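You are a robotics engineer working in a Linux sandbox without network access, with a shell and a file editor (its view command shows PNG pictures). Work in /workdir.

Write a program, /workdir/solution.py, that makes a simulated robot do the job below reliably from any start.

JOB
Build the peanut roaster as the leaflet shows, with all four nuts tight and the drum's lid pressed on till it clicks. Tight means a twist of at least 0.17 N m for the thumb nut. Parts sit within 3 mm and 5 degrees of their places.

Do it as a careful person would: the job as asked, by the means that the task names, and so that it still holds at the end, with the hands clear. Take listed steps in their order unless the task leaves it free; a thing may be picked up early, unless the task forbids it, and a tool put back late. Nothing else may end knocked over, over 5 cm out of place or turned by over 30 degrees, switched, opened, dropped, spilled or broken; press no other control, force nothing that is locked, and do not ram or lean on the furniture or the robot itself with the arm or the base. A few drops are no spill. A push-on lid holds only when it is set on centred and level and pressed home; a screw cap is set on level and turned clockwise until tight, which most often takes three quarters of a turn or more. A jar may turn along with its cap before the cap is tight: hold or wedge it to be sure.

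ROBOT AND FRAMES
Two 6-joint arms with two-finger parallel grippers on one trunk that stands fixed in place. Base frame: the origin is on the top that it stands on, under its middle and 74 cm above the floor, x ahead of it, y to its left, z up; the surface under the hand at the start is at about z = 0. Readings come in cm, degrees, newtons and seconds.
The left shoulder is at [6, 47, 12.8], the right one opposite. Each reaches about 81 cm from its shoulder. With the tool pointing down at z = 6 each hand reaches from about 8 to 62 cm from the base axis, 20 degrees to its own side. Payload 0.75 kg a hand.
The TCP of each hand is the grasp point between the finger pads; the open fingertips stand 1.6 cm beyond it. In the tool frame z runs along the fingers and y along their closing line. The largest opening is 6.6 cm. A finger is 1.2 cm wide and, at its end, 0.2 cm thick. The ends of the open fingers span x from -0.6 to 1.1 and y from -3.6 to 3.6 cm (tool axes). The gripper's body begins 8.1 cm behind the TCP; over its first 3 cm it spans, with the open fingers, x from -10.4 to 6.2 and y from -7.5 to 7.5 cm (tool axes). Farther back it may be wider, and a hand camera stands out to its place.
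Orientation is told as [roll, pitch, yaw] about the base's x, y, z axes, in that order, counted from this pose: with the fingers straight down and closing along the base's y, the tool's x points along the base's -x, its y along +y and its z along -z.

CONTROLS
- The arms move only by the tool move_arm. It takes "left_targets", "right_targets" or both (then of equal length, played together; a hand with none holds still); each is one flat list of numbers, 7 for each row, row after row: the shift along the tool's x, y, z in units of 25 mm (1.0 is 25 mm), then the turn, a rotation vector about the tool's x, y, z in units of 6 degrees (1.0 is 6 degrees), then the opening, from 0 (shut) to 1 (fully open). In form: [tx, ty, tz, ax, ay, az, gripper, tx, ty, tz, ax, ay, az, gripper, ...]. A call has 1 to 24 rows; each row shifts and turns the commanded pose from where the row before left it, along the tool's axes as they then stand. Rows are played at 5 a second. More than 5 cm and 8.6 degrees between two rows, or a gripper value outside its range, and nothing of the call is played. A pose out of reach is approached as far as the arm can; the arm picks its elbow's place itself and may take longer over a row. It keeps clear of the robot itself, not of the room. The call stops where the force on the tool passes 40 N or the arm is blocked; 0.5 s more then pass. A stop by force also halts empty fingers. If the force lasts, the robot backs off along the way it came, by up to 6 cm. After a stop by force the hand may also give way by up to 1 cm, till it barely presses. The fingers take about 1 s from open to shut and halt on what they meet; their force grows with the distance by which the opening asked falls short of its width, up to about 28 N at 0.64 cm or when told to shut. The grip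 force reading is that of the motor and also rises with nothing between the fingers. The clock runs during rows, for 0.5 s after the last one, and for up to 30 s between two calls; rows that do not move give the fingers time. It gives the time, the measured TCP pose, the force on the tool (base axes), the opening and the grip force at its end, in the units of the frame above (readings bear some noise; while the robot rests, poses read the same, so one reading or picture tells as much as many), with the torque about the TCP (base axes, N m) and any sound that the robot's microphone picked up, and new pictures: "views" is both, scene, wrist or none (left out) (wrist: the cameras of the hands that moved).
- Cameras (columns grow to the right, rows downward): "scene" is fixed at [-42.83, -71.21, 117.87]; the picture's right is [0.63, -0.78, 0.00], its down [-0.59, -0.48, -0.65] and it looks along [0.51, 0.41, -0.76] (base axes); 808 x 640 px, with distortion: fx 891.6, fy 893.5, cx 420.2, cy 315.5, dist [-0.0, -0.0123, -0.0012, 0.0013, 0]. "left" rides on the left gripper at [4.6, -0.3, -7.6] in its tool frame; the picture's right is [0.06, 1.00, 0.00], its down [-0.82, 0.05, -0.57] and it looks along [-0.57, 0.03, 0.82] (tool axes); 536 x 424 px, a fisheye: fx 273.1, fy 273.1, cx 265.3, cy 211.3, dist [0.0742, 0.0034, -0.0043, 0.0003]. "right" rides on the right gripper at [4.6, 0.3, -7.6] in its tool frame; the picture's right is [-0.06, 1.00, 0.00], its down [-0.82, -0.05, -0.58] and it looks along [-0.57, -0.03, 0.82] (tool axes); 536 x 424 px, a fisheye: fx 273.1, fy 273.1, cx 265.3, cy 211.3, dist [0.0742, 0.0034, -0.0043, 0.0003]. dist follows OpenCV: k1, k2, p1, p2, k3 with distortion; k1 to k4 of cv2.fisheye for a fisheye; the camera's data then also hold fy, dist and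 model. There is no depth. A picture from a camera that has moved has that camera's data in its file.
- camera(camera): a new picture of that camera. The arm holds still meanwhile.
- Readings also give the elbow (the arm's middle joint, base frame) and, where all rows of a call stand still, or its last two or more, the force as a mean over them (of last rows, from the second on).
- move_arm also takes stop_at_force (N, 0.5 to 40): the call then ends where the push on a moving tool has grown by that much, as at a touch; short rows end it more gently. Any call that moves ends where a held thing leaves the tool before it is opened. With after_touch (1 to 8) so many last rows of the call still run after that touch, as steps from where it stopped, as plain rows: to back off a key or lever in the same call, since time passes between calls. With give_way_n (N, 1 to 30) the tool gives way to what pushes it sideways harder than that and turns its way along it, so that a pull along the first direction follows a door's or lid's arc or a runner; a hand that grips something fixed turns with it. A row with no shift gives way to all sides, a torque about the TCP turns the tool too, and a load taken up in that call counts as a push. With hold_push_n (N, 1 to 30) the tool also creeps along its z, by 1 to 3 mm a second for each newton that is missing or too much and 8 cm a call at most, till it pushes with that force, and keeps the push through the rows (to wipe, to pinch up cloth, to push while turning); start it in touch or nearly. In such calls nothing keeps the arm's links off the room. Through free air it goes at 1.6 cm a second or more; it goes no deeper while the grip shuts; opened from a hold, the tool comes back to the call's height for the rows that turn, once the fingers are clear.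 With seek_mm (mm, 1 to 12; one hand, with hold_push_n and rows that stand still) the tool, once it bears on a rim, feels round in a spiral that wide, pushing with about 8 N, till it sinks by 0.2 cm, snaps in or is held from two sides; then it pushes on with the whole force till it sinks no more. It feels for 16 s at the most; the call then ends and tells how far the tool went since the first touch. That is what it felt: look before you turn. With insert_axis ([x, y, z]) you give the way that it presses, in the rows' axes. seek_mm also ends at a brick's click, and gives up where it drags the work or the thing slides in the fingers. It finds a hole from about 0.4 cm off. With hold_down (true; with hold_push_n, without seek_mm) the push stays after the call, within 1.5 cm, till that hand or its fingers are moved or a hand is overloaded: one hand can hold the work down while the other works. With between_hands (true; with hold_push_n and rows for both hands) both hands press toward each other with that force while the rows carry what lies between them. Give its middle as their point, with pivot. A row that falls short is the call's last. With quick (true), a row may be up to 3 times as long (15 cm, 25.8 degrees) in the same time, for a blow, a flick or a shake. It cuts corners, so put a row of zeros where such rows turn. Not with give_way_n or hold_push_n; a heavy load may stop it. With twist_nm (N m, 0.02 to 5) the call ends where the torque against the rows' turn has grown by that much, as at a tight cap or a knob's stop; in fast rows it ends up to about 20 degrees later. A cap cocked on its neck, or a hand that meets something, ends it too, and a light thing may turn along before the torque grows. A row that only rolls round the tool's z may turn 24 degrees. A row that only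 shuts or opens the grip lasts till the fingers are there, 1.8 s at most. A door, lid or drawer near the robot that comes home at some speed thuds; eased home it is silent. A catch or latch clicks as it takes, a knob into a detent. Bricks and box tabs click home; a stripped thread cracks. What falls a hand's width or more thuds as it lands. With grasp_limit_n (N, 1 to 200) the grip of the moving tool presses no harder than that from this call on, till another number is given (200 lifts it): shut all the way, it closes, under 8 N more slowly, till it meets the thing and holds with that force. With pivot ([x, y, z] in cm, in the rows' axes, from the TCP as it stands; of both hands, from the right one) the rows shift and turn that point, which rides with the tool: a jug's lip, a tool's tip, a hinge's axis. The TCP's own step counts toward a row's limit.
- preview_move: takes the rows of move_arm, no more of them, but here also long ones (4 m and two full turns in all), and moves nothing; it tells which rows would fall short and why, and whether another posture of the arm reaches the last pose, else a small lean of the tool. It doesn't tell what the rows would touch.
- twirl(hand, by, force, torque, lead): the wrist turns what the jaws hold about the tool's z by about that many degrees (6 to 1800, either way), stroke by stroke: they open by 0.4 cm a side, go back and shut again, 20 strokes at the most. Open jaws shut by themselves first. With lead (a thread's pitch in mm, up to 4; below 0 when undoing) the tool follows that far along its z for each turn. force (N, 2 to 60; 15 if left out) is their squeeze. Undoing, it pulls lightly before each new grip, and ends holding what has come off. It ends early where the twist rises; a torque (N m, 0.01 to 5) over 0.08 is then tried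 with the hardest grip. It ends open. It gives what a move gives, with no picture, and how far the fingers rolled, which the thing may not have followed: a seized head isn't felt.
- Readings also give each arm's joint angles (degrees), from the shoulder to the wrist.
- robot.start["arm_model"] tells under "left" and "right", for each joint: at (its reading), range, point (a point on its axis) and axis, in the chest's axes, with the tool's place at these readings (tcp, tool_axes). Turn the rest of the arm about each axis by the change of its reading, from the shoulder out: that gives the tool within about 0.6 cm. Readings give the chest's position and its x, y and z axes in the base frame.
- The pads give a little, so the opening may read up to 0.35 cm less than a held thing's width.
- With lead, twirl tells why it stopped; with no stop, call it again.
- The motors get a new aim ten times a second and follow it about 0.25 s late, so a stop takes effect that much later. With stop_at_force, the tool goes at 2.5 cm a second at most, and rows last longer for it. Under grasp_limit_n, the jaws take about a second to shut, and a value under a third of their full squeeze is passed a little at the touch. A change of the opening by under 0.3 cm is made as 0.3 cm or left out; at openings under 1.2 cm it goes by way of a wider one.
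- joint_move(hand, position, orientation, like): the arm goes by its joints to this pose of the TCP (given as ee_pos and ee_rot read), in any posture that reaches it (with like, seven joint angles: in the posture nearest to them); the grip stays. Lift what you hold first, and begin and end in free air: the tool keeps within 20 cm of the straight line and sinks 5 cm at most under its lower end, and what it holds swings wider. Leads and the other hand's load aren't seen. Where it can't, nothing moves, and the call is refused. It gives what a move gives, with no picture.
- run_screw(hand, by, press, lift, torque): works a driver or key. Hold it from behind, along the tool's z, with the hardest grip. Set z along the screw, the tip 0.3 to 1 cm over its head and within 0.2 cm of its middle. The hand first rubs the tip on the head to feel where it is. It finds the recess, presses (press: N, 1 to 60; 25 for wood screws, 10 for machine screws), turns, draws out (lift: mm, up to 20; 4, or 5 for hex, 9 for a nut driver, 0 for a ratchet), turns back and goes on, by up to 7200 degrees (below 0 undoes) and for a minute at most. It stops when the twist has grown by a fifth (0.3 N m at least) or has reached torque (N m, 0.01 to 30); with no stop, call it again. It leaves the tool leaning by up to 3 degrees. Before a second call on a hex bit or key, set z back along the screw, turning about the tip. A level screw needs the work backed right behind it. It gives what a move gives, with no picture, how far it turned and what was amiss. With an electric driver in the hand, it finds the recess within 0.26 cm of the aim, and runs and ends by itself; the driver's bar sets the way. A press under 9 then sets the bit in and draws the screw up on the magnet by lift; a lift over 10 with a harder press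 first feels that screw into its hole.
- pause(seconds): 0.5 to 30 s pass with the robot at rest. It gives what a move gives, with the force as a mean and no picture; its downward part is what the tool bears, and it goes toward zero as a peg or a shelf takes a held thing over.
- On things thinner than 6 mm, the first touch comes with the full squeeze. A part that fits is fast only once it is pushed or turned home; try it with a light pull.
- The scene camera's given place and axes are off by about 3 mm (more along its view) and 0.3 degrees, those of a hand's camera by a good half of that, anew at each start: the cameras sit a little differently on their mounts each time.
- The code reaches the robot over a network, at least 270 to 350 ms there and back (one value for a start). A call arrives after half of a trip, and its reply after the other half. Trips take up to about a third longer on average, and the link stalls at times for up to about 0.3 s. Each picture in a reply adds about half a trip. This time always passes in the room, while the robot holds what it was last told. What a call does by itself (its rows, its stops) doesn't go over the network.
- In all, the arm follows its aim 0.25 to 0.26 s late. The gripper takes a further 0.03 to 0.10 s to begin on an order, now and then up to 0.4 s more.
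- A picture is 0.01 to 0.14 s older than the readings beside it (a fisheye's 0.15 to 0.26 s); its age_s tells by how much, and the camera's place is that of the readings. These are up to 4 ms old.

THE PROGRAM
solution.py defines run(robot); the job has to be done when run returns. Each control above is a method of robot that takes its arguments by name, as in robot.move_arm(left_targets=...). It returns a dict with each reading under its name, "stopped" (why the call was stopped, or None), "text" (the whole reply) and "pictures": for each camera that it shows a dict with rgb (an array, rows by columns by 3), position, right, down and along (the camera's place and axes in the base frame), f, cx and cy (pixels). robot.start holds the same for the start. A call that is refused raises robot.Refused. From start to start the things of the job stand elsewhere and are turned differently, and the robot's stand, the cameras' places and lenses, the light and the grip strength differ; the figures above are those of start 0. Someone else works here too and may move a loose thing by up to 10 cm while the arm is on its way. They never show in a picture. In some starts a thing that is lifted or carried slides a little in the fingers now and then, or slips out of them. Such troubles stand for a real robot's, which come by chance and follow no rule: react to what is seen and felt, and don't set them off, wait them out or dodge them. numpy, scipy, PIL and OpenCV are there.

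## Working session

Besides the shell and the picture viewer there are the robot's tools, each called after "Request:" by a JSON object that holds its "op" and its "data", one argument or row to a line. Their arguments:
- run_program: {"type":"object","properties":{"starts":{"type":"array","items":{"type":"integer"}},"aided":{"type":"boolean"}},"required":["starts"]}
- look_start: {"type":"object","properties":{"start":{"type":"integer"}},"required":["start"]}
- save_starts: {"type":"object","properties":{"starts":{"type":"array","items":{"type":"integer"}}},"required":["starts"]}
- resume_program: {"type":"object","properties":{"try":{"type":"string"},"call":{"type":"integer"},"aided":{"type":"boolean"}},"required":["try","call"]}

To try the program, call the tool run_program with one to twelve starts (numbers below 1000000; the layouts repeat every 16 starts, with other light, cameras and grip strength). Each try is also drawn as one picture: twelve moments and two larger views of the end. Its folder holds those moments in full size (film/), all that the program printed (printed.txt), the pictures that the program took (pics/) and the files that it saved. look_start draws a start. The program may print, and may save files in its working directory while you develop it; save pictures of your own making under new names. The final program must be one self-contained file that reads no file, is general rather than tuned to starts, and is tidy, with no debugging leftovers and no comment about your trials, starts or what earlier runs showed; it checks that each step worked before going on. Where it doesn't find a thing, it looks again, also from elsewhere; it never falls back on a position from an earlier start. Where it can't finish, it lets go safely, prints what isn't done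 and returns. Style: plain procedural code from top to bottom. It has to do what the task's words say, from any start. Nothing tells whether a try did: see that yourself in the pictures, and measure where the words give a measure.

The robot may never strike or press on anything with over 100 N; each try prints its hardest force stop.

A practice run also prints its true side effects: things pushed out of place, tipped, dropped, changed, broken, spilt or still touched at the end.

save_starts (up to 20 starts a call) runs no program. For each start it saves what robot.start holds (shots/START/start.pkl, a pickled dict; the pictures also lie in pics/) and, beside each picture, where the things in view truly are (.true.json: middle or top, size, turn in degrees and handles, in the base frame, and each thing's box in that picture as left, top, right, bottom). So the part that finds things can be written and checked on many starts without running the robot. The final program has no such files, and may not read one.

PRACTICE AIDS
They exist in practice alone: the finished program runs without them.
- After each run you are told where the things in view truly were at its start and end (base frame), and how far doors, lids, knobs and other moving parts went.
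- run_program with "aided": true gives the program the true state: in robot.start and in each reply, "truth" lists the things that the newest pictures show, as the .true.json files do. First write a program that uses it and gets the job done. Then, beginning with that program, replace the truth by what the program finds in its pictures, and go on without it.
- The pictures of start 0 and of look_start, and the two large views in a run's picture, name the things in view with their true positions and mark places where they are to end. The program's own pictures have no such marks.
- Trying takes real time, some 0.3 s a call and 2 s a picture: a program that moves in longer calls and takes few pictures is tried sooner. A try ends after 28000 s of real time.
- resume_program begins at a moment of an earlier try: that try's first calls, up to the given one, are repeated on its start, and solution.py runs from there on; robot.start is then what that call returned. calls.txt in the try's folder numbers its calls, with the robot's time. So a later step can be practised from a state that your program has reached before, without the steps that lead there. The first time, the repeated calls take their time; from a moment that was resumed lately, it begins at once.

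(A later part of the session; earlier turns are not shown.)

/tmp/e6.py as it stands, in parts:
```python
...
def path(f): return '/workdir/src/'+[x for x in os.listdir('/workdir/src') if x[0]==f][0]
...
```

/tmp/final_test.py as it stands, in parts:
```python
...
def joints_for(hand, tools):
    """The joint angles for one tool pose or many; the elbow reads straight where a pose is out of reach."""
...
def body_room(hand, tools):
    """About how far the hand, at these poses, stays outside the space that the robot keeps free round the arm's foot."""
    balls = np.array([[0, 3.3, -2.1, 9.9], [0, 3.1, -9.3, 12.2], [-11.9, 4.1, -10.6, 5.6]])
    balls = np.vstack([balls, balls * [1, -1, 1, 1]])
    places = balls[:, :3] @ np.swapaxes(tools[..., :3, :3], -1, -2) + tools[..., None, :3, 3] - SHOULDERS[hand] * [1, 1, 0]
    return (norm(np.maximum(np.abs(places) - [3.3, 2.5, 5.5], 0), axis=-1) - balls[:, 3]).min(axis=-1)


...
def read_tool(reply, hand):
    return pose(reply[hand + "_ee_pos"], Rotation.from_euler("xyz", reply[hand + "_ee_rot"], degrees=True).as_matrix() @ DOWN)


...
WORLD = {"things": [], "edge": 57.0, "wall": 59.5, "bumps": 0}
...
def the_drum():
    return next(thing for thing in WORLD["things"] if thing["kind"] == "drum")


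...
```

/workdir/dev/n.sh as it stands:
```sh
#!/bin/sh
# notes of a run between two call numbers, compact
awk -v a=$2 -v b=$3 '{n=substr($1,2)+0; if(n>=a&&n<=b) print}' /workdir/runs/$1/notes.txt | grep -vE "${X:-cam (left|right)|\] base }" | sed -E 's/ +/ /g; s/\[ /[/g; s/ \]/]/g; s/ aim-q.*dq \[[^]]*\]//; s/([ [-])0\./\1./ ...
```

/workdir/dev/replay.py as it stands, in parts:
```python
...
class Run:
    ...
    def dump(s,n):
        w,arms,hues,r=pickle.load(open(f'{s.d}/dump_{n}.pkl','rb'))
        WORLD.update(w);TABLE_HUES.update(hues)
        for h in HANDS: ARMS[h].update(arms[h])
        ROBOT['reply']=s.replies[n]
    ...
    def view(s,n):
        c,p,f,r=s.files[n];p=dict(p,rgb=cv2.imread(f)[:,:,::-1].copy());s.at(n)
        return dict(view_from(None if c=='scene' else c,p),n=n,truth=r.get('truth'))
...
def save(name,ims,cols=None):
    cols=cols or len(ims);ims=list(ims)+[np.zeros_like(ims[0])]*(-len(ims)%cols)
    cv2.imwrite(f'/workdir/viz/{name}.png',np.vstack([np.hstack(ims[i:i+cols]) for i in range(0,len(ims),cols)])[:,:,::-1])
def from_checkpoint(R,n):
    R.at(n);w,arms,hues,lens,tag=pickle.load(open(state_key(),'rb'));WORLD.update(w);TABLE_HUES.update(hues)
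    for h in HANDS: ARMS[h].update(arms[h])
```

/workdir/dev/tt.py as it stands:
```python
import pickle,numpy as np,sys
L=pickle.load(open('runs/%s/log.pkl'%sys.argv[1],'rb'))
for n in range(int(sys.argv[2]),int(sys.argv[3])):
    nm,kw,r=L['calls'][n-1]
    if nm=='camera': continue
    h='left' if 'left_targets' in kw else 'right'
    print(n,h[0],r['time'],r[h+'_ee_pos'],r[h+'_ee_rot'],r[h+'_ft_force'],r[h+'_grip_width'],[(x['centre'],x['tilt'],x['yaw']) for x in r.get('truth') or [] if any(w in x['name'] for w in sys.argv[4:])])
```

```bash
cd /workdir && cat > /tmp/ax.py <<'EOF'
exec(open('/workdir/dev/replay.py').read())
for d in sorted(glob.glob('/workdir/runs/028_*')):
    R=Run(os.path.basename(d));n=int([l for l in R.L['notes'] if 'CHECKPOINT' in l][-1].split()[0][1:])
    from_checkpoint(R,n);dr=the_drum();lid=[t for t in WORLD['things'] if t['kind']=='lid'][0]
    print(d[-7:],dr['seat'][:3,3],lid['seat'][:3,3],np.array([t['seat'][0,3] for t in WORLD['things'] if t['kind']=='bearing']),np.array([t['seat'][2,3] for t in WORLD['things'] if t['kind']=='nut']))
EOF
python /tmp/ax.py; W=150 dev/n.sh 028_start60 1180 1220 | grep -v "cam\|slide" | head -40
```

```text
start48 [-0.23 -0.02 11.36] [-0.26 -0.11 16.47] [-8.91  8.69] [7.04 6.81 7.12 7.08]
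start49 [ 0.28 -0.02 11.31] [ 0.31 -0.11 16.46] [ 8.86 -8.77] [7.14 7.03 7.3  7.04]
start52 [-0.29  0.03 11.34] [-0.27  0.22 16.46] [ 8.93 -8.9 ] [6.89 6.91 6.94 7.02]
start53 [ 0.3   0.04 11.28] [ 0.31  0.06 16.43] [-8.75  8.89] [7.1  6.95 7.09 6.92]
start55 [ 0.1   0.16 11.35] [ 0.12  0.24 16.52] [ 8.82 -8.74] [7.16 6.93 6.91 7.02]
start57 [-0.02  0.08 11.33] [-0.05  0.27 16.47] [-8.95  8.75] [7.13 6.94 7.03 7.  ]
start59 [-0.08  0.07 11.36] [-0.04  0.23 16.46] [ 8.87 -8.8 ] [7.06 6.9  6.89 7.01]
start60 [-0.31  0.01 11.32] [-0.28  0.34 16.48] [ 8.79 -8.83] [7.3  7.1  7.03 7.03]
start61 [ 0.13  0.05 11.3 ] [ 0.11  0.25 16.43] [ 8.91 -8.82] [6.99 7.07 6.92 6.8 ]
start62 [-0.2  -0.08 11.38] [-0.19 -0.21 16.52] [ 8.56 -8.89] [7.04 6.92 6.91 7.06]
[1180 1983s] press 1.30 [-.14 -.11 .06 -1.31 1.41 .14] [2. -3.7 14.8] [1]
[1181 1985s] press 1.70 [-.14 -.1 .05 -1.83 1.73 .1] [3.1 -4.8 16.7] [1]
[1182 1986s] press 2.10 [-.14 -.05 .03 -2.21 2.18 -.12] [1.9 -4.2 17.6] [0]
[1183 1987s] press 2.50 [-.13 -.04 -. -2.59 2.5 -.19] [1.7 -2.7 20.] [1]
[1184 1988s] press 2.90 [-.22 -.04 -.06 -2.93 2.69 -.5] [2.1 -5.3 21.6] heard: snap [0]
[1186 1995s] roll -1 -2.01 [2] [-2.8 5. -4.]
[1187 1996s] roll -1 -1.28 [1] [-3.6 5.4 -3.6]
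[1188 1997s] roll -1 -.25 [0] [-3.4 5.9 -3.3]
[1189 1998s] roll -1 .47 [1] [-3.4 4.4 -2.4]
[1190 1999s] roll -1 1.13 [2] [-3.5 6. -3.5]
[1191 2000s] roll -1 2.55 [3] [-3.4 5.3 -3.6]
[1196 2007s] LID .49 [.05 .02 -.03 .6 -.5 -.05] -11.83 -11.61 [11]
[1198 2015s] look lid merit .60 .47 moved [.04 -.12 -.03 -2.69 -.81 .13]
[1201 2019s] look lid merit .62 .49 moved [.02 -.02 -.01 .09 -.66 .32]
[1201 2019s] reach lid [.09 .13 -.27 -. -.02 .58] [4.6 -7.6 3.2]
[1204 2022s] look lid merit .61 .48 moved [-.01 .07 .04 -.6 -.16 .04]
[1204 2022s] reach lid [.08 .05 -.19 .51 .8 .25] [4.6 -6.9 4.]
[1205 2024s] shut lid 1.40 33.20
[1207 2031s] roll -1 -1.41 [0] [-2.3 6.3 .]
[1208 2032s] roll -1 -.70 [0] [-2.7 5.4 -.2]
[1209 2033s] roll -1 .40 [2] [-2.7 5. .5]
[1210 2034s] roll -1 1.40 [2] [-3.1 5.6 -.8]
[1211 2035s] roll -1 2.61 [4] [-3.4 5.5 .1]
[1216 2042s] LID .52 [.08 -.07 .03 1.17 -.41 -.04] -3.61 -4.40 [4]
[1217 2047s] CHECKPOINT ('done', 'lid')
```

```bash
cd /workdir && sed -n 75,190p src/e_move.py; sed -n 1,96p src/c_kin.py | grep -n -A22 "def strain\|def readings_for\|^LIMITS\|^RANGE"
```

```text
def view_from(hand, picture):
    postures = {each: (read_joints(each), width_now(each)) for each in HANDS}
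    if hand:
        postures[hand] = joints_for(hand, camera_pose(picture) @ inv(ARMS[hand]["told mount"])), width_now(hand)
    camera = None if hand else WORLD.get("scene", camera_pose(picture))
    return aim_view(dict(make_view(picture), hand=hand, postures=postures, camera=camera))


def look(hand):
    """A new view from the hand's camera, or with None from the scene camera."""
    return view_from(hand, ROBOT["link"].camera(camera=hand or "scene")["pictures"][hand or "scene"])


def droop(hand, q, way):
    """How far the joints come to rest from their aim, under their load and after turning this way."""
    frames = joint_frames(hand, q)
    load = np.zeros(6)
    for link, weight, reach in LINK_WEIGHTS:
        centre = frames[link][:3, 3] + reach * frames[link][:3, 2]
        for joint in range(link + 1):
            arm, axis = centre - frames[joint][:3, 3], frames[joint][:3, JOINT_AXES[joint]]
            load[joint] += weight * (arm[0] * axis[1] - arm[1] * axis[0])
    sag = JOINT_GIVE * load
    return sag - (JOINT_DRAG + 0.4 * np.abs(sag)) * way


def short_rows(hand, start, corners, stride=4.6, turn=8.3):
    """Joint poses through the corners that lie no more than a row apart."""
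    rows = []
    for corner in corners:
        count = 1
        while True:
            steps = [start + (corner - start) * i / count for i in range(count + 1)]
            tools = [tool_at(hand, q) for q in steps]
            moves = np.array([pose_step(inv(a) @ b) for a, b in zip(tools, tools[1:])])
            excess = max(norm(moves[:, :3], axis=1).max() / stride, norm(moves[:, 3:], axis=1).max() / turn)
            if excess <= 1:
                break
            count = max(count + 1, int(count * excess))
        rows += steps[1:]
        start = corner
    return rows


def drive(paths, stride=4.6, **options):
    """Send each hand in paths through its joint aims; tells whether they all ran without a stop."""
    paths = {hand: short_rows(hand, ARMS[hand]["aim"], corners, stride, min(8.3, 4 * stride)) for hand, corners in paths.items()}
    count = max(map(len, paths.values()))
    for first in range(0, count, 24):
        targets = {}
        for hand, path in paths.items():
            arm, rows = ARMS[hand], []
            for q in (path + path[-1:] * count)[first:min(first + 24, count)]:
                rows += [*(pose_step(inv(tool_at(hand, arm["aim"])) @ tool_at(hand, q)) / ROW_UNITS), arm["opening"] / OPEN]
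                arm["aim"] = q
            targets[hand + "_targets"] = [float(number) for number in rows]
        reply = call("move_arm", views="none", **targets, **options)
        if reply["stopped"] or "out of reach" in reply["text"]:
            for hand in paths:
                lose_aim(hand)
            return False
    return True


def lose_aim(hand):
    """Note that the robot has changed the arm's aim by itself."""
    ARMS[hand].update(aim=read_joints(hand), astray=True, lag=np.zeros(6))


def regain_aim(hand):
    """Set the arm's aim anew, to where it stands in free air."""
    arm, q = ARMS[hand], read_joints(hand)
    aim = q - droop(hand, q, np.zeros(6))
    tool = tool_at(hand, aim)
    try:
        call("joint_move", hand=hand, position=tool[:3, 3].tolist(), like=ROBOT["reply"][hand + "_joint angles"],
             orientation=Rotation.from_matrix(tool[:3, :3] @ DOWN).as_euler("xyz", degrees=True).tolist())
    except Trouble:
        arm["aim"] = aim
        return
    arm.update(aim=aim, astray=False)


def move(hand, corners, stride=4.6, learnt=True, **options):
    """Take the arm through these joint readings, allowing for its droop and, if learnt, for how it lagged at its last rest."""
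    arm, last, aims = ARMS[hand], read_joints(hand), []
    for q in corners:
        arm["way"] = np.where(np.abs(q - last) > 0.1, np.sign(q - last), arm["way"])
        aims.append(q - droop(hand, q, arm["way"]) - learnt * arm["lag"])
        last = q
    return drive({hand: aims}, stride, **options)


def learn_lag(hand, share=1.0):
    """Note how far the arm, at rest in free air, stands from where its droop would have it."""
    arm, q = ARMS[hand], read_joints(hand)
    arm["lag"] = arm["lag"] + share * (q - arm["aim"] - droop(hand, q, arm["way"]) - arm["lag"])


def line(hand, start, end, step=1.5):
    """Joint readings that take the tool straight from one pose to another."""
    change = pose_step(inv(start) @ end)
    count = int(max(norm(change[:3]) / step, norm(change[3:]) / 8)) + 1
    corners = joints_to(hand, np.array([start @ step_pose(change * (i + 1) / count) for i in range(count)]))
    if not np.all((corners > JOINT_LOW - 8) & (corners < JOINT_HIGH + 3)) or wall_room(hand, corners).min() < -0.5:
        raise Trouble("out of the %s arm's reach" % hand)
    return list(corners)


def set_fingers(hand, opening):
    ARMS[hand]["opening"] = float(np.clip(opening, 0, OPEN))
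    return drive({hand: [ARMS[hand]["aim"]]})
81:def readings_for(errors, hand, tools):
82-    """The joint readings at which the tool truly has these poses."""
83-    return joints_for(hand, inv(errors["footing"]) @ tools @ inv(errors["gripper"])) - errors["readings"]
84-
85-
86-def finger_frames(tool, opening):
87-    return [(FINGERS[side], tool @ shift(y=side * opening / 2)) for side in (-1, 1)]
88-
89-
90-def hand_bodies(tool, opening):
91-    return [body(*finger) for finger in finger_frames(tool, opening)] + [body(PALM, tool)]
92-
93-
94-def link_bodies(hand, q):
95-    frames = joint_frames(hand, q)
96-    return [body(UPPER_LINK, frames[1]), body(FORE_LINK, frames[3])]
```

```bash
cd /workdir && python - <<'EOF'
import pickle,numpy as np
L=pickle.load(open('runs/028_start52/log.pkl','rb'))
for n in (722,736,750,957,971):
    nm,k,r=L['calls'][n-1];print(n,nm,r.get('stopped'),r['text'].split('\n')[0][:330],r.get('left_joint angles'),r.get('left_ee_pos'),r.get('left_ee_rot'))
import glob
for d in sorted(glob.glob('runs/02[458]_*')):
    try: L=pickle.load(open(d+'/log.pkl','rb'))
    except: continue
    for i,(nm,k,r) in enumerate(L['calls']):
        if 'out of reach' in r.get('text',''): print(d[5:],i+1,end='; ')
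EOF
echo; W=150 dev/n.sh 028_start52 950 1010 | grep "PICK\|reach\|DRAG\|TROUBLE\|FOUND\|shut"; cat src/c_kin.py | sed -n 1,80p; grep -n -A22 "^def strain" src/h_plan.py
```

```text
722 move_arm None time: 1324.1 [-1.2, -26.4, 0.0, 156.4, 2.6, 54.1, -9.6] [19.59, 46.53, 3.13] [-2.7, 3.7, -6.8]
736 move_arm None time: 1348.9 [1.6, -29.7, 0.0, 156.3, -0.1, 55.9, -5.2] [19.52, 46.65, 3.98] [-0.2, 2.5, -6.7]
750 move_arm None time: 1371.3 [2.4, -29.3, 0.0, 156.0, -1.0, 56.1, 6.0] [19.62, 46.72, 3.97] [1.1, 2.7, 3.1]
957 move_arm None time: 1736.0 [4.7, -31.3, 0.0, 156.2, -2.4, 57.4, 9.7] [19.39, 46.61, 4.43] [2.3, 1.9, 3.8]
971 move_arm None time: 1758.7 [2.7, -29.0, 0.0, 155.6, -1.1, 57.1, 7.3] [19.43, 46.67, 4.09] [1.4, 3.6, 4.0]
024_start8 574; 025_start17 1131; 025_start17 1132; 025_start19 677; 025_start28 250; 028_start49 866; 028_start52 722; 028_start52 736; 028_start52 750; 028_start52 957; 028_start52 971; 028_start62 899; 028_start62 900; 028_start62 913; 
[953 1728s] PICK nut left [19.55 46.96 -.04] 15.21 final w 2.40
[958 1736s] reach nut [.16 .08 -2.41 -. .63 .13] [.7 .5 2.4]
[959 1739s] TROUBLE the nut was not where it had been seen
[967 1750s] FOUND nut .82 [19.5 46.95 -.05] tilt 3.68 
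[967 1750s] PICK nut left [19.5 46.95 -.05] 18.05 final w 2.40
[972 1759s] reach nut [.19 .09 -2.02 -.16 .37 .17] [.5 .5 2.4]
[973 1762s] TROUBLE the nut was not where it had been seen
[981 1773s] FOUND nut .82 [19.53 46.96 -.06] tilt 3.30 
[981 1773s] PICK nut left [19.53 46.96 -.06] 18.16 stopover w 2.40
[986 1786s] reach nut [-.03 . .12 -.07 -.16 .27] [.3 .3 1.5]
[987 1788s] shut nut 2.13 33.50
[994 1804s] PICK nut left [16. 4. .] .24 final w 2.40
[999 1813s] reach nut [-. .01 -.02 .54 -.03 -.32] [-.2 -.7 1.9]
[1000 1816s] shut nut 2.13 32.90


# ---------------------------------------------------------------- the arms
# Joint angles are: waist, shoulder, elbow, forearm roll, wrist pitch, wrist roll, with the signs of the right arm.

HANDS = ("left", "right")
SHOULDERS = {"left": np.array([6.0, 47.0, 12.8]), "right": np.array([6.0, -47.0, 12.8])}
UPPER_ARM, FOREARM, HAND, ELBOW_SET = 30.585, 30.0, 19.97, 11.23
JOINT_LOW = np.array([-170.0, -70.0, 26.0, -170.0, 12.0, -170.0])
JOINT_HIGH = np.array([170.0, 67.0, 160.0, 170.0, 122.0, 170.0])
DOWN = np.diag([-1.0, 1.0, -1.0])


def joint_frames(hand, q):
    """The frame after each joint, and last that of the tool."""
    frames = [pose(SHOULDERS[hand]) @ spin(z=q[0])]
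    for link in (spin(y=q[1] + ELBOW_SET), shift(z=UPPER_ARM) @ spin(y=q[2] - ELBOW_SET), spin(z=q[3]),
                 shift(z=FOREARM) @ spin(y=q[4]), spin(z=q[5]), shift(z=HAND)):
        frames.append(frames[-1] @ link)
    return frames


def tool_at(hand, q):
    return joint_frames(hand, q)[-1]


def joints_for(hand, tools):
    """The joint angles for one tool pose or many; the elbow reads straight where a pose is out of reach."""
    wrist = tools[..., :3, 3] - HAND * tools[..., :3, 2] - SHOULDERS[hand]
    x, y, z = wrist[..., 0], wrist[..., 1], wrist[..., 2]
    waist = np.arctan2(y, x)
    bend = np.arccos(np.clip((x * x + y * y + z * z - UPPER_ARM ** 2 - FOREARM ** 2) / (2 * UPPER_ARM * FOREARM), -1, 1))
    lean = np.arctan2(np.hypot(x, y), z) - np.arctan2(FOREARM * np.sin(bend), UPPER_ARM + FOREARM * np.cos(bend))
    forearm = Rotation.from_euler("ZY", np.stack([waist, lean + bend], axis=-1)).as_matrix()
    rest = np.swapaxes(forearm, -1, -2) @ tools[..., :3, :3]
    angles = [waist, lean, bend, np.arctan2(rest[..., 1, 2], rest[..., 0, 2]),
              np.arccos(np.clip(rest[..., 2, 2], -1, 1)), np.arctan2(rest[..., 2, 1], -rest[..., 2, 0])]
    return np.degrees(np.stack(angles, axis=-1)) + [0, -ELBOW_SET, ELBOW_SET, 0, 0, 0]


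def wall_room(hand, q):
    """How far the upper arm stays from the wall on the left."""
    waist, lean = np.radians(q[..., 0:1]), np.radians(q[..., 1:2] + ELBOW_SET)
    x, y, z = UPPER_LINK["corners"].T
    leftward = (x * np.cos(lean) + z * np.sin(lean)) * np.sin(waist) + y * np.cos(waist)
    return WORLD["wall"] - SHOULDERS[hand][1] - leftward.max(axis=-1)


def body_room(hand, tools):
    """About how far the hand, at these poses, stays outside the space that the robot keeps free round the arm's foot."""
    balls = np.array([[0, 3.3, -2.1, 9.9], [0, 3.1, -9.3, 12.2], [-11.9, 4.1, -10.6, 5.6]])
    balls = np.vstack([balls, balls * [1, -1, 1, 1]])
    places = balls[:, :3] @ np.swapaxes(tools[..., :3, :3], -1, -2) + tools[..., None, :3, 3] - SHOULDERS[hand] * [1, 1, 0]
    return (norm(np.maximum(np.abs(places) - [3.3, 2.5, 5.5], 0), axis=-1) - balls[:, 3]).min(axis=-1)


def within_reach(hand, q):
    return np.all((q > JOINT_LOW) & (q < JOINT_HIGH), axis=-1) & (wall_room(hand, q) > 0.3)


def read_tool(reply, hand):
    return pose(reply[hand + "_ee_pos"], Rotation.from_euler("xyz", reply[hand + "_ee_rot"], degrees=True).as_matrix() @ DOWN)


def camera_pose(picture):
    u, _, vt = np.linalg.svd(np.c_[picture["right"], picture["down"], picture["along"]])
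    return pose(picture["position"], u @ vt)


def arm_errors(hand, numbers):
    """An arm's errors from 18 numbers: those of its six readings, of its footing and of its gripper's seat."""
    return {"numbers": numbers, "readings": numbers[:6], "gripper": step_pose(numbers[12:]),
            "footing": shift(*SHOULDERS[hand]) @ step_pose(numbers[6:12]) @ shift(*-SHOULDERS[hand])}


def true_tool(errors, hand, q):
    """Where the tool truly is at the joint readings q."""
    return errors["footing"] @ tool_at(hand, q + errors["readings"]) @ errors["gripper"]


45:def strain(hand, tools):
46-    """How awkward these tool poses are for the arm; endless where it cannot take them."""
47-    q, lean = joints_to(hand, tools), np.arccos(np.clip(-tools[..., 2, 2], -1, 1))
48-    near_limits = np.exp((JOINT_LOW - q) / 7) + np.exp((q - JOINT_HIGH) / 7)
49-    cost = lean ** 2 + near_limits @ [1, 1, 2, 1, 2, 1] + (q[..., 3] / 120) ** 2 + (q[..., 5] / 300) ** 2
50-    room = body_room(hand, tools)
51-    return np.where(within_reach(hand, q) & (room > -0.5), cost + np.exp(-np.abs(wall_room(hand, q))) + 4 * np.exp(-room), np.inf)
52-
53-
54-def lifted(hand, q, height):
55-    """Joint readings that have the tool so much higher, nearer to the shoulder or farther from it where that is needed."""
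56-    tool = true_tool(ARMS[hand]["errors"], hand, q)
57-    inward = unit((SHOULDERS[hand] - tool[:3, 3]) * [1, 1, 0])
58-    pulls = sorted(np.arange(-np.ceil(1.5 * height), 1.5 * height), key=abs)
59-    higher = joints_to(hand, np.array([shift(*(height * UP + pull * inward)) @ tool for pull in pulls]))
60-    return next(iter(higher[within_reach(hand, higher) & (np.abs(higher - q).max(axis=1) < 70)]), q)
61-
62-
63-def is_clear(hand, corners, obstacles, margin, end_margins):
64-    """Whether the way through the corners keeps its distance, which may be less near its ends."""
65-    steps = [corners[0]] + short_rows(hand, corners[0], corners[1:], stride=max(1.5, margin), turn=8)
66-    tools = np.array([tool_at(hand, q) for q in steps])
67-    wall, foot = wall_room(hand, np.array(steps)), body_room(hand, tools)
```

```bash
cd /workdir && cat > /tmp/oor.py <<'EOF'
exec(open('/workdir/dev/replay.py').read())
cases={'024_start8':[574],'025_start17':[1131,1132],'025_start19':[677],'025_start28':[250],'028_start49':[866],'028_start52':[722,736,750,957,971,985],'028_start62':[899,900,913]}
for d,ns in cases.items():
    L=pickle.load(open('/workdir/runs/%s/log.pkl'%d,'rb'))
    for n in ns:
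        nm,k,r=L['calls'][n-1];h='left' if 'left_targets' in k else 'right';T=read_tool(r,h)
        print(d,n,h,joints_for(h,T),T[:3,3],'room %.2f'%body_room(h,T),[l[:150] for l in r['text'].split('\n') if 'out of reach' in l])
print(L['start']['arm_model']['left'].keys() if isinstance(L['start']['arm_model']['left'],dict) else '')
m=L['start']['arm_model']['left'];print([j['range'] for j in m['joints']] if 'joints' in m else m)
mx=[]
for d in sorted(glob.glob('/workdir/runs/02[458]_*')):
    try: L=pickle.load(open(d+'/log.pkl','rb'))
    except: continue
    mx.append((d[-7:],max(r['left_joint angles'][3] for _,_,r in L['calls'] if 'left_joint angles' in r)))
print(mx)
EOF
python /tmp/oor.py
```

```text
024_start8 574 right [52.16 37.18 60.93 -0.6  84.87 35.09] [37.78 -6.43  8.93] room 35.82 ["right hand out of reach, approached as far as the arm can: row 1 (row 1: the arm can't take that pose from this posture; short by 0.0 cm and 3.0 degre"]
025_start17 1131 left [ -9.45 -30.61 154.91   1.65  58.17 -19.02] [19.67 45.22  4.8 ] room 0.17 ["left hand out of reach, approached as far as the arm can: row 6 (row 6: the arm would meet the robot's body; short by 0.4 cm and 0.0 degrees)"]
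025_start17 1132 left [ -9.48 -30.6  155.09   1.65  57.98 -19.06] [19.62 45.22  4.72] room 0.11 ["left hand out of reach, approached as far as the arm can: row 1 (row 1: the arm would meet the robot's body; short by 0.5 cm and 0.0 degrees)"]
025_start19 677 left [-31.95 -22.2  152.92   0.43  55.14 -26.38] [18.69 39.23  3.39] room 0.23 ["left hand out of reach, approached as far as the arm can: row 3 (row 3: the arm would meet the robot's body; short by 0.5 cm and 0.0 degrees)"]
025_start28 250 right [ 74.13  60.68  11.23 -33.12  94.75  69.04] [33.19  8.89 15.25] room 43.89 ['right hand out of reach, approached as far as the arm can: row 5 (row 5: the arm is stretched; short by 0.7 cm and 0.0 degrees)']
028_start49 866 left [-48.48  24.47  82.6   -1.69  73.59 -80.89] [36.27 11.96  8.87] room 29.09 ["left hand out of reach, approached as far as the arm can: row 1 (row 1: the arm can't take that pose from this posture; short by 0.0 cm and 3.0 degree"]
028_start52 722 left [  1.19 -26.39 156.39  -2.67  54.07   9.55] [19.59 46.53  3.13] room 0.22 ["left hand out of reach, approached as far as the arm can: row 4 (row 4: the arm would meet the robot's body; short by 0.8 cm and 0.0 degrees)"]
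028_start52 736 left [ -1.52 -29.71 156.28   0.03  55.93   5.16] [19.52 46.65  3.98] room 0.11 ["left hand out of reach, approached as far as the arm can: row 2 (row 2: the arm would meet the robot's body; short by 0.5 cm and 0.0 degrees)"]
028_start52 750 left [ -2.4  -29.17 156.     1.01  55.96  -6.06] [19.62 46.72  3.97] room 0.38 ["left hand out of reach, approached as far as the arm can: row 2 (row 2: the arm would meet the robot's body; short by 0.6 cm and 0.0 degrees)"]
028_start52 957 left [ -4.64 -31.21 156.13   2.37  57.32  -9.73] [19.39 46.61  4.43] room 0.12 ["left hand out of reach, approached as far as the arm can: row 1 (row 1: the arm would meet the robot's body; short by 0.4 cm and 0.0 degrees)"]
028_start52 971 left [ -2.84 -29.   155.66   1.15  57.09  -7.45] [19.43 46.67  4.09] room 0.18 ["left hand out of reach, approached as far as the arm can: row 2 (row 2: the arm would meet the robot's body; short by 0.9 cm and 0.0 degrees)"]
028_start52 985 left [ -5.96   1.75 141.23   2.93  69.94   2.47] [20.12 46.49  1.9 ] room 1.54 []
028_start62 899 left [  2.61 -30.62 150.29   0.02  63.01  42.37] [20.96 47.69  6.85] room 0.38 ["left hand out of reach, approached as far as the arm can: row 5 (row 5: the arm would meet the robot's body; short by 0.4 cm and 0.0 degrees)"]
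028_start62 900 left [  2.9  -24.99 153.9   -0.15  54.48  42.95] [20.87 47.71  3.73] room -0.31 ["left hand out of reach, approached as far as the arm can: row 4 (row 4: the arm would meet the robot's body; short by 0.3 cm and 0.0 degrees)"]
028_start62 913 left [-21.9   -6.06 142.37  18.38  74.26  22.07] [21.28 47.39  5.05] room 0.17 ["left hand out of reach, approached as far as the arm can: row 6 (row 6: the arm would meet the robot's body; short by 0.4 cm and 0.0 degrees)"]
dict_keys(['at', 'range', 'point', 'axis', 'slides', 'tcp', 'tool_axes'])
{'at': [0.2, -3.82, 0.0, 99.22, -0.16, 85.41, -0.17], 'range': [[-175.0, 175.0], [-104.0, 70.0], [0.0, 0.0], [2.0, 178.0], [-175.0, 175.0], [-105.0, 126.0], [-175.0, 175.0]], 'point': [[6.0, 47.0, -4.8], [6.0, 47.0, 0.0], [6.0, 47.0, 0.0], [9.94, 46.99, 30.33], [29.85, 46.92, 28.45], [39.81, 46.88, 27.51], [39.66, 46.91, 17.04]], 'axis': [[0.0, 0.0, -1.0], [0.0035, 1.0, 0.0], [0.0, 0.0, 0.0], [0.0035, 1.0, 0.0], [-0.9956, 0.0035, 0.0941], [0.0038, 1.0, 0.0028], [0.0141, -0.0029, 0.9999]], 'slides': [False, False, False, False, False, False, False], 'tcp': [39.54, 46.94, 7.54], 'tool_axes': [[-0.9999, 0.0059, 0.0133], [0.0059, 1.0, 0.0028], [-0.0133, 0.0029, -0.9999]]}
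[('start11', 154.3), ('start14', 137.2), ('start15', 152.0), ('_start2', 149.9), ('_start5', 151.3), ('_start7', 149.2), ('_start8', 137.8), ('_start9', 157.2), ('start16', 140.4), ('start17', 158.3), ('start19', 152.9), ('start22', 149.0), ('start26', 147.3), ('start28', 138.6), ('start29', 151.7), ('start30', 143.9), ('start48', 146.4), ('start49', 149.2), ('start52', 156.4), ('start53', 150.6), ('start55', 149.4), ('start57', 154.4), ('start59', 153.5), ('start60', 151.5), ('start61', 151.7), ('start62', 153.9)]
```

```bash
cd /workdir && W=170 dev/n.sh 028_start60 39 60 | grep -v "cam\|slide" | head -12; python dev/tt.py 028_start60 41 46 pan | cut -c1-220; W=150 dev/n.sh 028_start60 520 640 | grep "firm\|NUT\|TROUBLE\|STOPPED\|RESULT"; W=170 dev/n.sh 028_start52 1085 1130 | grep "firm\|NUT\|TROUBLE\|STOPPED\|RESULT"; W=170 dev/n.sh 028_start53 39 52 | head -6
```

```text
[39 58s] PICK pan left [34.91 38.91 1.02] .68 final w .30
[41 92s] look pan merit .68 .41 moved [.35 -.44 -.09 -.11 .57 -.11]
[43 94s] STOPPED move_arm stopped in row 6 (left hand): the force on the tool passed its limit at 42 N (the readings are from after the stop); the commanded pose is now t
[44 97s] look pan merit .18 .05 moved [-.06 -.06 .05 -.24 -. .15]
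[45 99s] TROUBLE the pan was not where it had been seen
[53 110s] FOUND pan .92 [37.19 31.88 .9] tilt .08 true [-.3 .1 -.1] tilt 0
[53 110s] PICK pan left [37.19 31.88 .9] 2.61 final w .30
[56 121s] look pan merit .95 .58 moved [.02 .05 -.03 -.25 .32 -.06]
[59 125s] look pan merit .75 .54 moved [-.02 -.09 .09 .01 .14 -.11]
[59 125s] reach pan [.06 -.07 .03 -.24 .09 -.25] [-1.1 2.3 9.]
[60 127s] shut pan .24 32.30
42 l 93.9 [31.55, 38.89, 6.53] [0.3, -13.6, -83.8] [0.8, -0.4, 1.5] 2.48 [([36.8, 32.0, 2.0], 0, -90.0), ([40.9, -17.2, 3.6], 1, -1.0), ([41.9, -24.9, 3.6], 1, -1.0), ([40.9, -21.0, 3.6], 1, -1.0), ([41.8, -28.6, 3.6], 1
43 l 96.6 [32.27, 38.8, 4.83] [2.4, -14.2, -83.4] [-2.6, 0.9, 4.6] 2.44 [([37.5, 31.8, 2.0], 0, -90.0), ([40.9, -17.2, 3.6], 1, -1.0), ([41.9, -24.9, 3.6], 1, -1.0), ([40.9, -21.0, 3.6], 1, -1.0), ([41.8, -28.6, 3.6], 1,
45 l 99.2 [32.28, 38.67, 11.37] [3.0, -14.9, -84.1] [0.2, 0.1, -3.2] 2.48 [([37.5, 31.8, 2.0], 0, -90.0), ([40.9, -17.2, 3.6], 1, -1.0), ([41.9, -24.9, 3.6], 1, -1.0), ([40.9, -21.0, 3.6], 1, -1.0), ([41.8, -28.6, 3.6], 
[541 964s] firm 35 [. .03 .02 .02 .04 .08] 2.12 
[549 974s] firm 35 [. .03 . .05 -.02 .05] 2.28 
[558 984s] firm 20 [. -.01 .04 .14 .23 .28 .34] 2.12 
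[562 990s] firm -25 [. .35] 2.12 
[566 993s] NUT HEIGHT 7.38 .66
[566 993s] TROUBLE the nut is not yet tight
[576 1005s] STOPPED move_arm stopped in row 7 (right hand): the held thing left the tool; the commanded pose is now the measured one
[580 1012s] NUT HEIGHT 7.11 .64
[580 1012s] TROUBLE the right hand was stopped at a nut
[592 1029s] firm -21 [. .21 .37] 2.12 
[604 1043s] firm -18 [. .11 .47] 2.12 
[608 1046s] NUT HEIGHT 7.25 .61
[1087 1990s] firm 35 [. .02 .03 . .04 .05] 2.13 
[1095 2000s] firm 35 [. .03 . .05 .04 .] 2.29 
[1100 2006s] STOPPED move_arm stopped in row 1 (left hand): the held thing left the tool; the commanded pose is now the measured one
[1104 2011s] NUT HEIGHT 6.99 .47
[1104 2011s] TROUBLE the left hand was stopped at a nut
[1115 2027s] firm -25 [. .33] 2.27 
[1126 2040s] firm -25 [. .36] 2.27 
[1130 2043s] NUT HEIGHT 7.01 .48
[39 61s] PICK pan left [35.26 40.27 .95] .41 final w .30
[41 95s] look pan merit .20 .07 moved [-.93 .43 .07 .58 .52 1.24]
[41 95s] TROUBLE the pan was not where it had been seen
[48 105s] FOUND pan .94 [30.4 38.98 .97] tilt .39 true [.1 .2 -.] tilt 0
[48 105s] PICK pan left [30.4 38.98 .97] 2.41 final w .30
[51 118s] look pan merit 1.03 .70 moved [.04 -.01 .04 .15 .01 -.09]
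```

```bash
cd /workdir && W=150 dev/n.sh 028_start61 195 440 | grep "PICK\|ENDS\|home\|TROUBLE\|RESULT\|FOUND\|eased" | cut -c1-130 | head -70
```

```text
[199 374s] ENDS [4.96 4.52]
[204 382s] ENDS [4.38 4.11]
[206 388s] home [-.07 -.06 3.02 . -.06 -.05] [.1 .3 1.1] ([3.9, 9.2], 1, 89.0)
[207 389s] home [-.05 -.08 1.78 -.07 -.08 .1] [.7 .6 1.5] ([2.7, 8.0], 1, 89.0)
[208 391s] home [-.07 -.03 .58 -.05 -.1 .07] [1.1 .5 .4] ([1.5, 6.8], 1, 89.0)
[209 392s] home [-.02 -.03 .09 -.04 -.11 .1] [.9 -.2 3.1] ([1.0, 6.3], 1, 89.0)
[213 395s] RESULT long .54 949 [.18 .17 -.05 2.24 -.05 -.03]
[220 411s] RESULT long .52 1412 [-.01 .37 .03 3.7 .21 .23]
[220 411s] TROUBLE the long does not sit right
[227 424s] FOUND long .81 [38.97 -.29 1.13] tilt .34 true [-.1 -.1 .1] tilt 0
[235 438s] RESULT long .48 484 [-. -1.11 .13 2.77 .32 -.02]
[241 449s] RESULT long .48 1349 [-.07 -.04 .04 -.8 .33 .14]
[242 453s] PICK long right [41.84 -21.32 1.] .68 final w .30
[263 493s] ENDS [5. 4.75]
[268 501s] ENDS [4.93 4.56]
[273 509s] ENDS [5.06 4.48]
[278 517s] ENDS [5.06 4.41]
[283 526s] ENDS [5.19 4.16]
[288 534s] ENDS [5.2 4.07]
[289 540s] eased [-.02 .23 5.45 -.29 -2.55 .12] ([5.8, 12.1], 4, 91.0)
[294 547s] ENDS [5.11 4.12]
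[298 554s] TROUBLE the long did not go in
[311 580s] ENDS [5.42 4.45]
[316 589s] ENDS [5.25 3.93]
[317 593s] eased [.14 .08 5.18 -.19 -2.72 .04] ([5.7, 11.6], 3, 91.0)
[322 600s] ENDS [5.42 4.18]
[323 604s] eased [.16 .09 5.24 -.27 -2.57 .19] ([5.7, 11.6], 3, 91.0)
[328 612s] ENDS [4.91 3.51]
[333 621s] ENDS [4.19 3.46]
[335 627s] home [-.01 -.04 2.24 -.51 .15 -.57] [-.5 1.7 1.] ([3.2, 8.3], 0, 91.0)
[336 628s] home [.03 -.05 .84 -.5 .15 -.48] [.4 . 1.3] ([1.8, 6.9], 0, 91.0)
[337 630s] home [.01 -.02 .1 -.5 .05 -.43] [1.4 2.5 10.6] ([1.0, 6.1], 0, 91.0)
[341 633s] RESULT long .58 1259 [.16 .05 .08 1.13 -.03 .3]
[342 636s] PICK short right [42.78 -28.88 1.18] 5.51 final w .30
[353 653s] TROUBLE the short slipped out
[360 662s] FOUND short .93 [43.33 -34.09 1.21] tilt 72.51 true [-.2 -.2 .1] tilt 108
[360 662s] PICK short right [42.79 -25.12 1.18] 5.50 final w .30
[387 715s] ENDS [3.29 5.41]
[391 721s] TROUBLE the short did not go in
[401 740s] ENDS [4.93 5.1]
[406 748s] ENDS [2.56 3.14]
[408 753s] home [-.17 -.51 2.2 -1.29 .51 -.5] [3.7 9.4 -1.2] 
[412 758s] TROUBLE the short did not go in
```

```bash
cd /workdir && cat > dev/endall.py <<'EOF'
import sys,glob,pickle,numpy as np,collections
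np.set_printoptions(suppress=True,precision=2,linewidth=200)
NOM={'ash pan':[(0,0)],'grate bar':[(x,0) for x in(-4.8,-1.6,1.6,4.8)],'long side panel':[(0,5.8),(0,-5.8)],'short end panel':[(8.8,0),(-8.8,0)],'red bridge':[(8.8,0),(-8.8,0)],'brass bearing':[(8.8,0),(-8.8,0)],'roasting drum':[(3.1,0)],'thumb nut':[(a,b) for a in(8.8,-8.8) for b in(5.8,-5.8)]}
A=collections.defaultdict(list)
for d in sorted(x for p in sys.argv[1:] for x in glob.glob('/workdir/runs/'+p+'*')):
    try: L=pickle.load(open(d+'/log.pkl','rb'))
    except Exception: continue
    if not any("'lid')" in l for l in L['notes']): continue
    T=max([r.get('truth') or [] for n,k,r in L['calls'][-6:]],key=len)
    b=[t for t in T if 'base' in t['name']][0];a=np.radians(b['yaw']);R=np.array([[np.cos(a),np.sin(a)],[-np.sin(a),np.cos(a)]])
    for t in T:
        if t['name'] in NOM:
            p=R@np.subtract(t['centre'],b['centre'])[:2];o=min((p-n for n in np.array(NOM[t['name']])),key=np.linalg.norm)
            A[t['name']].append([*o,t['centre'][2],(t['yaw']-b['yaw']+45)%90-45,t['tilt']])
for k,v in A.items():
    v=np.array(v);print('%-16s'%k,len(v),'min',v.min(0),'max',v.max(0),'sd',v.std(0)[:2],'mean',v.mean(0)[:2])
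EOF
python dev/endall.py 028 024; grep -h "NUT HEIGHT" runs/02[458]_*/notes.txt | awk '{printf "%.1f\n",$5}' | sort | uniq -c | tr '\n' ';'
```

```text
ash pan          17 min [-0.1 -0.1  2.  -1.   0. ] max [0.1  0.11 2.   0.   0.  ] sd [0.08 0.06] mean [-0.02  0.03]
grate bar        68 min [-0.2  -0.15  3.   -1.    0.  ] max [0.11 0.24 3.   1.   0.  ] sd [0.08 0.09] mean [-0.04  0.05]
long side panel  34 min [-0.1 -0.1  3.6  0.   0. ] max [  0.11   0.11   3.6    0.   180.  ] sd [0.06 0.05] mean [-0.04  0.01]
short end panel  34 min [-0.1  -0.15  3.6  -1.    0.  ] max [  0.1    0.14   3.6    1.   180.  ] sd [0.05 0.06] mean [-0.02  0.04]
red bridge       34 min [-0.13 -0.15  9.2  -1.    0.  ] max [0.03 0.16 9.2  1.   0.  ] sd [0.05 0.08] mean [-0.05  0.02]
brass bearing    33 min [-0.21 -0.16 11.4  -1.    0.  ] max [ 0.13  0.2  11.4   0.    0.  ] sd [0.08 0.09] mean [-0.05  0.01]
roasting drum    17 min [-0.29 -0.16 11.1  -1.    0.  ] max [ 0.2   0.12 11.1   0.    4.  ] sd [0.16 0.08] mean [-0.01  0.01]
thumb nut        18 min [ -0.11  -0.08   7.7  -37.     0.  ] max [ 0.08  0.05  7.7  38.    0.  ] sd [0.05 0.04] mean [-0.02 -0.01]
      1 6.7;     10 6.8;     22 6.9;     38 7.0;     14 7.1;     10 7.2;      3 7.3;      1 7.4;
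```

```bash
cd /workdir && sed -n 1,38p src/b_models.py; sed -n 488,504p src/h_plan.py; python - <<'EOF'
import glob,pickle
for d in sorted(glob.glob('/workdir/runs/02[458]_*')):
    try: L=pickle.load(open(d+'/log.pkl','rb'))
    except Exception: continue
    T=max([r.get('truth') or [] for n,k,r in L['calls'][-6:]],key=len);T0=L['start'].get('truth') or []
    print(d[-7:],[t['tilt'] for t in T0 if 'panel' in t['name']],[t['tilt'] for t in T if 'panel' in t['name']],end=' | ')
EOF
```

```text
# ---------------------------------------------------------------- the parts
# Each part's frame has its origin under the middle, x along its length and z up.
# The drum's origin is on its axis, with the crank toward +x and the neck up.

POST_X, POST_Y = 8.8, 5.8
RACK_SLOTS = (("long", 6, 12.1), ("long", 6, 8.3), ("short", 7, 4.5), ("short", 7, 0.7))


def base_shape():
    x, y = POST_X, POST_Y
    post = [box(x - 0.88, x + 0.88, y + 0.2, y + 0.88, 1, 6.2), box(x + 0.2, x + 0.88, y - 0.88, y + 0.88, 1, 6.2),
            box(x - 0.88, x - 0.2, y - 0.88, y - 0.2, 1, 6.2), box(x - 0.4, x + 0.88, y - 0.4, y + 0.88, 1, 6.2),
            lathe([(0.3, 6.2), (0.3, 8.0), (0.2, 8.2)], centre=(x, y), sides=24)]
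    ribs = mirrored([box(-4.47, 4.47, 4.52, 4.82, 1, 1.3)], [1]) + mirrored([box(7.37, 7.67, -2.47, 2.47, 1, 1.3)], [0])
    return make_shape([rounded_slab(10.5, 7.5, 1.0, 0.35)] + mirrored(post, [0, 1]) + ribs)


def pan_shape():
    cuts = [-7.25] + [x + side * 0.48 for x in (-4.8, -1.6, 1.6, 4.8) for side in (-1, 1)] + [7.25]
    wall = [box(-7.25, 7.25, 4.11, 4.4, 0.38, 1.38)]
    wall += [box(a, b, 4.11, 4.4, 1.38, 2) for a, b in zip(cuts[::2], cuts[1::2])]
    end = box(6.96, 7.25, -4.11, 4.11, 0.38, 2)
    return make_shape([box(-7.25, 7.25, -4.4, 4.4, 0, 0.38)] + mirrored(wall, [1]) + mirrored([end], [0]))


def bar_shape():
    return make_shape([box(-5, 5, -0.4, 0.4, 0.42, 2), box(-3.9, 3.9, -0.4, 0.4, 0, 0.42)], spacing=0.2)


def panel_shape(half, holes):
    rims = [(circle(0.28, side * 0.15, 1, (2.0 * i - holes + 1, 2.37), 12), np.array([0.0, side, 0.0]))
            for side in (-1, 1) for i in range(holes)]
    return make_shape([box(-half, half, -0.15, 0.15, 0, 5.1)], rims, 0.2)


def bridge_shape():
    return None


def seats_in_order():
    """For each step of the leaflet, the kind of part and its pose on the base."""
    ends, posts = (POST_X, -POST_X), [(x, y) for x in (POST_X, -POST_X) for y in (POST_Y, -POST_Y)]
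    return ([("pan", shift(z=1))] + [("bar", shift(x, 0, 1.98) @ spin(z=90)) for x in (4.8, 1.6, -1.6, -4.8)]
            + [("long", shift(0, y, 1)) for y in (POST_Y, -POST_Y)] + [("short", shift(x, 0, 1) @ spin(z=90)) for x in ends[::-1]]
            + [("bridge", shift(x, 0, 6.2) @ spin(z=90)) for x in ends[::-1]] + [("nut", shift(x, y, 7.6)) for x, y in posts]
            + [("bearing", shift(x, 0, 9.97) @ spin(z=90)) for x in ends] + [("drum", shift(z=11.3)), ("lid", shift(z=16.45))])


def targets_for(kind, seat):
    """The poses in which a part of this kind may be set into the seat; the drum may be rolled upright afterwards."""
    if kind == "drum":
        return [seat @ spin(x=roll) for roll in sorted(range(-60, 61, 15), key=abs)]
    return [seat @ spin(z=yaw) for yaw in range(0, 360, 15 if kind in ROUND else 180)]
start11 [1, 1, 1, 1] [0, 0, 0, 0] | start14 [1, 0, 1, 0] [] | start15 [0, 0, 0, 0] [0, 0, 0, 0] | _start2 [1, 0, 0, 0] [0, 0, 0, 0] | _start5 [1, 0, 1, 0] [0, 0, 0, 0] | _start7 [1, 1, 1, 1] [0, 180, 0, 0] | _start8 [1, 0, 0, 0] [0, 0, 0, 0] | _start9 [1, 1, 1, 1] [0, 0, 180, 0] | start16 [1, 1, 1, 1] [0, 0, 0, 0] | start17 [1, 1, 1, 1] [0, 0, 0, 0] | start19 [1, 1, 1, 1] [0, 0, 0, 0] | start22 [0, 1, 0, 1] [0, 0, 0, 0] | start26 [1, 1, 1, 1] [0, 180, 0, 0] | start28 [1, 1, 1, 1] [0, 90, 0, 0] | start29 [1, 1, 1, 1] [0, 180, 0, 180] | start30 [1, 0, 1, 0] [0, 0, 0, 0] | start48 [1, 1, 1, 1] [0, 0, 0, 0] | start49 [1, 1, 1, 1] [0, 0, 0, 0] | start52 [1, 1, 1, 1] [0, 0, 0, 0] | start53 [1, 0, 1, 0] [0, 0, 0, 0] | start55 [1, 1, 1, 1] [0, 0, 0, 0] | start57 [1, 1, 1, 1] [0, 0, 0, 0] | start59 [1, 1, 1, 1] [0, 0, 0, 0] | start60 [1, 1, 1, 1] [0, 0, 0, 0] | start61 [1, 1, 1, 1] [0, 0, 0, 180] | start62 [1, 0, 1, 0] [0, 0, 0, 0] | 
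```

```bash
cd /workdir && W=150 dev/n.sh 028_start61 412 540 | grep "PICK\|TROUBLE\|RESULT\|FOUND\|held\|look\|shut" | cut -c1-140 | head -40; for r in 025_start26 025_start29 024_start7 024_start9 028_start59; do echo $r; grep "FOUND long\|FOUND short" runs/$r/notes.txt | cut -c1-120; done
```

```text
[412 758s] TROUBLE the short did not go in
[416 768s] held short .47 759 grip change [.02 -.07 -.12 -.83 3.73 .1] [.53]
[418 773s] look short merit .80 .53 moved [.07 .08 -.1 1.42 -.46 .45]
[421 776s] look short merit .93 .66 moved [.01 .01 .04 -.51 .04 .34]
[422 778s] shut short .23 24.30
[428 787s] held short .59 833 grip change [. -. .04 .02 .16 -.09] [.62]
[430 794s] look short merit .89 .55 moved [-.05 -.12 .18 -.48 .58 -.04]
[433 798s] look short merit .74 .53 moved [-.09 .04 -.11 .35 .5 -.16]
[436 801s] look short merit .78 .55 moved [-.01 -.02 -.03 .06 .54 .03]
[437 803s] shut short .23 24.60
[447 828s] held short .59 1217 grip change [-.28 .1 .11 .38 -5.78 .07] [.6]
[450 832s] held short .62 1281 grip change [.06 .01 -.08 .08 .16 .01] []
[456 842s] held short .56 1199 grip change [-. -.03 .01 -.91 .02 -1.03] []
[461 850s] held short .62 1107 grip change [.03 .01 .02 1.33 .38 1.05] []
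[469 861s] RESULT short .64 734 [.09 .08 .03 1.42 .08 .16]
[470 864s] PICK short right [43.33 -34.09 1.21] 12.53 handover w 5.10
[473 872s] look short merit .93 .55 moved [-.01 -.01 -.02 -.61 .12 .2]
[476 876s] look short merit .83 .46 moved [.04 .01 .02 .32 -.06 .01]
[479 881s] shut short 5.03 23.90
[486 888s] held short .52 1104 grip change [-.13 .04 -.02 -.02 -.53 -.01] [.56]
[488 895s] look short merit .99 .72 moved [-.17 .06 -.15 .22 -.36 .12]
[491 899s] look short merit .98 .66 moved [-.05 -.2 -.1 .54 -.55 1.26]
[494 902s] look short merit 1.00 .71 moved [-. .16 .13 -.13 .87 -1.46]
[497 905s] look short merit .91 .65 moved [-.04 .04 -.03 .09 .12 -.09]
[498 907s] shut short .23 23.90
[506 924s] held short .57 1198 grip change [.22 -.01 .2 -.15 1.95 -.09] [.57]
[511 931s] held short .55 951 grip change [.05 -. .01 -.2 -.38 .05] []
[519 943s] RESULT short .60 723 [.03 .06 .02 -.04 -.7 .03]
[520 946s] PICK bridge right [48.8 -36.01 1.15] 2.69 final w 4.14
[522 948s] look bridge merit .75 .45 moved [. -.02 -.01 .07 -.04 .16]
[525 952s] look bridge merit .78 .48 moved [.01 .05 -.03 .04 .07 -.]
[528 956s] look bridge merit .77 .48 moved [.01 .02 -.04 .01 .02 -.04]
[529 959s] shut bridge 4.17 24.20
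[536 973s] held bridge .49 2736 grip change [-.06 -. -.13 -.26 .69 -.08] []
025_start26
025_start29
[308 584s] FOUND short 0.95 [ 14.24 -15.4    0.11] tilt 90.63 true [-0.2 -0.1 -0.1] tilt 90
024_start7
024_start9
[177 317s] FOUND long 0.89 [ 42.22 -22.42   0.98] tilt 1.90 true [ 0.2  0.1 -0.1] tilt 2
[229 415s] FOUND long 0.92 [ 40.3  -17.91   1.62] tilt 86.17 true [ 0.2  0.1 -0.1] tilt 94
028_start59
[231 460s] FOUND long 0.84 [ 42.29 -26.16   1.04] tilt 1.77 true [ 0.1  0.  -0. ] tilt 3
```

```bash
cd /workdir && python - <<'EOF'
import glob,pickle
for d in ['025_start26','024_start7','025_start29','028_start61']:
    L=pickle.load(open('runs/'+d+'/log.pkl','rb'));last=None;print(d,end=' ')
    for i,(n,k,r) in enumerate(L['calls']):
        v=[round(t['tilt']/90) for t in r.get('truth') or [] if 'panel' in t['name']]
        if len(v)==4 and v!=last: print(i+1,''.join(map(str,v)),end=' | ');last=v
    print()
EOF
grep -h "held \(long\|short\)" runs/028_*/notes.txt runs/025_*/notes.txt | grep -v "\[\]$" | awk '{g=$NF; gsub(/[\[\]]/,"",g); if(g=="") {g=$(NF-1);gsub(/[\[\]]/,"",g)}; printf "%s %.2f\n",$4,g-$5}' | sort -k1,1 -k2n | uniq -c | awk '{printf "%s:%s x%s; ",$2,$3,$1}'
cat > /tmp/pv.py <<'EOF'
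exec(open('/workdir/dev/replay.py').read())
R=Run('028_start61');R.dump(412)
ims=[]
for n in (418,446,447,473,488,506):
    v=R.view(n);ims.append(v['lens']['rgb'][:424,:536])
save('pv',ims,3)
EOF
python /tmp/pv.py
```

```text
025_start26 1 0000 | 276 0100 | 277 0000 | 280 0100 | 292 0200 | 
024_start7 1 0000 | 218 0100 | 219 0000 | 222 0100 | 234 0200 | 
025_start29 1 0000 | 301 0100 | 343 0101 | 370 0100 | 397 0101 | 411 0100 | 452 0101 | 472 0102 | 513 0202 | 
028_start61 1 0000 | 354 0001 | 414 0101 | 426 0001 | 442 0101 | 443 0001 | 503 0002 | 
long:-0.07 x1; long:-0.03 x1; long:-0.01 x6; long:0.00 x13; long:0.01 x19; long:0.02 x8; long:0.03 x4; long:0.04 x2; short:-0.08 x1; short:-0.03 x1; short:-0.02 x1; short:-0.01 x3; short:0.00 x13; short:0.01 x22; short:0.02 x21; short:0.03 x9; short:0.04 x4; short:0.05 x2; short:0.06 x1; short:0.09 x2; 
```

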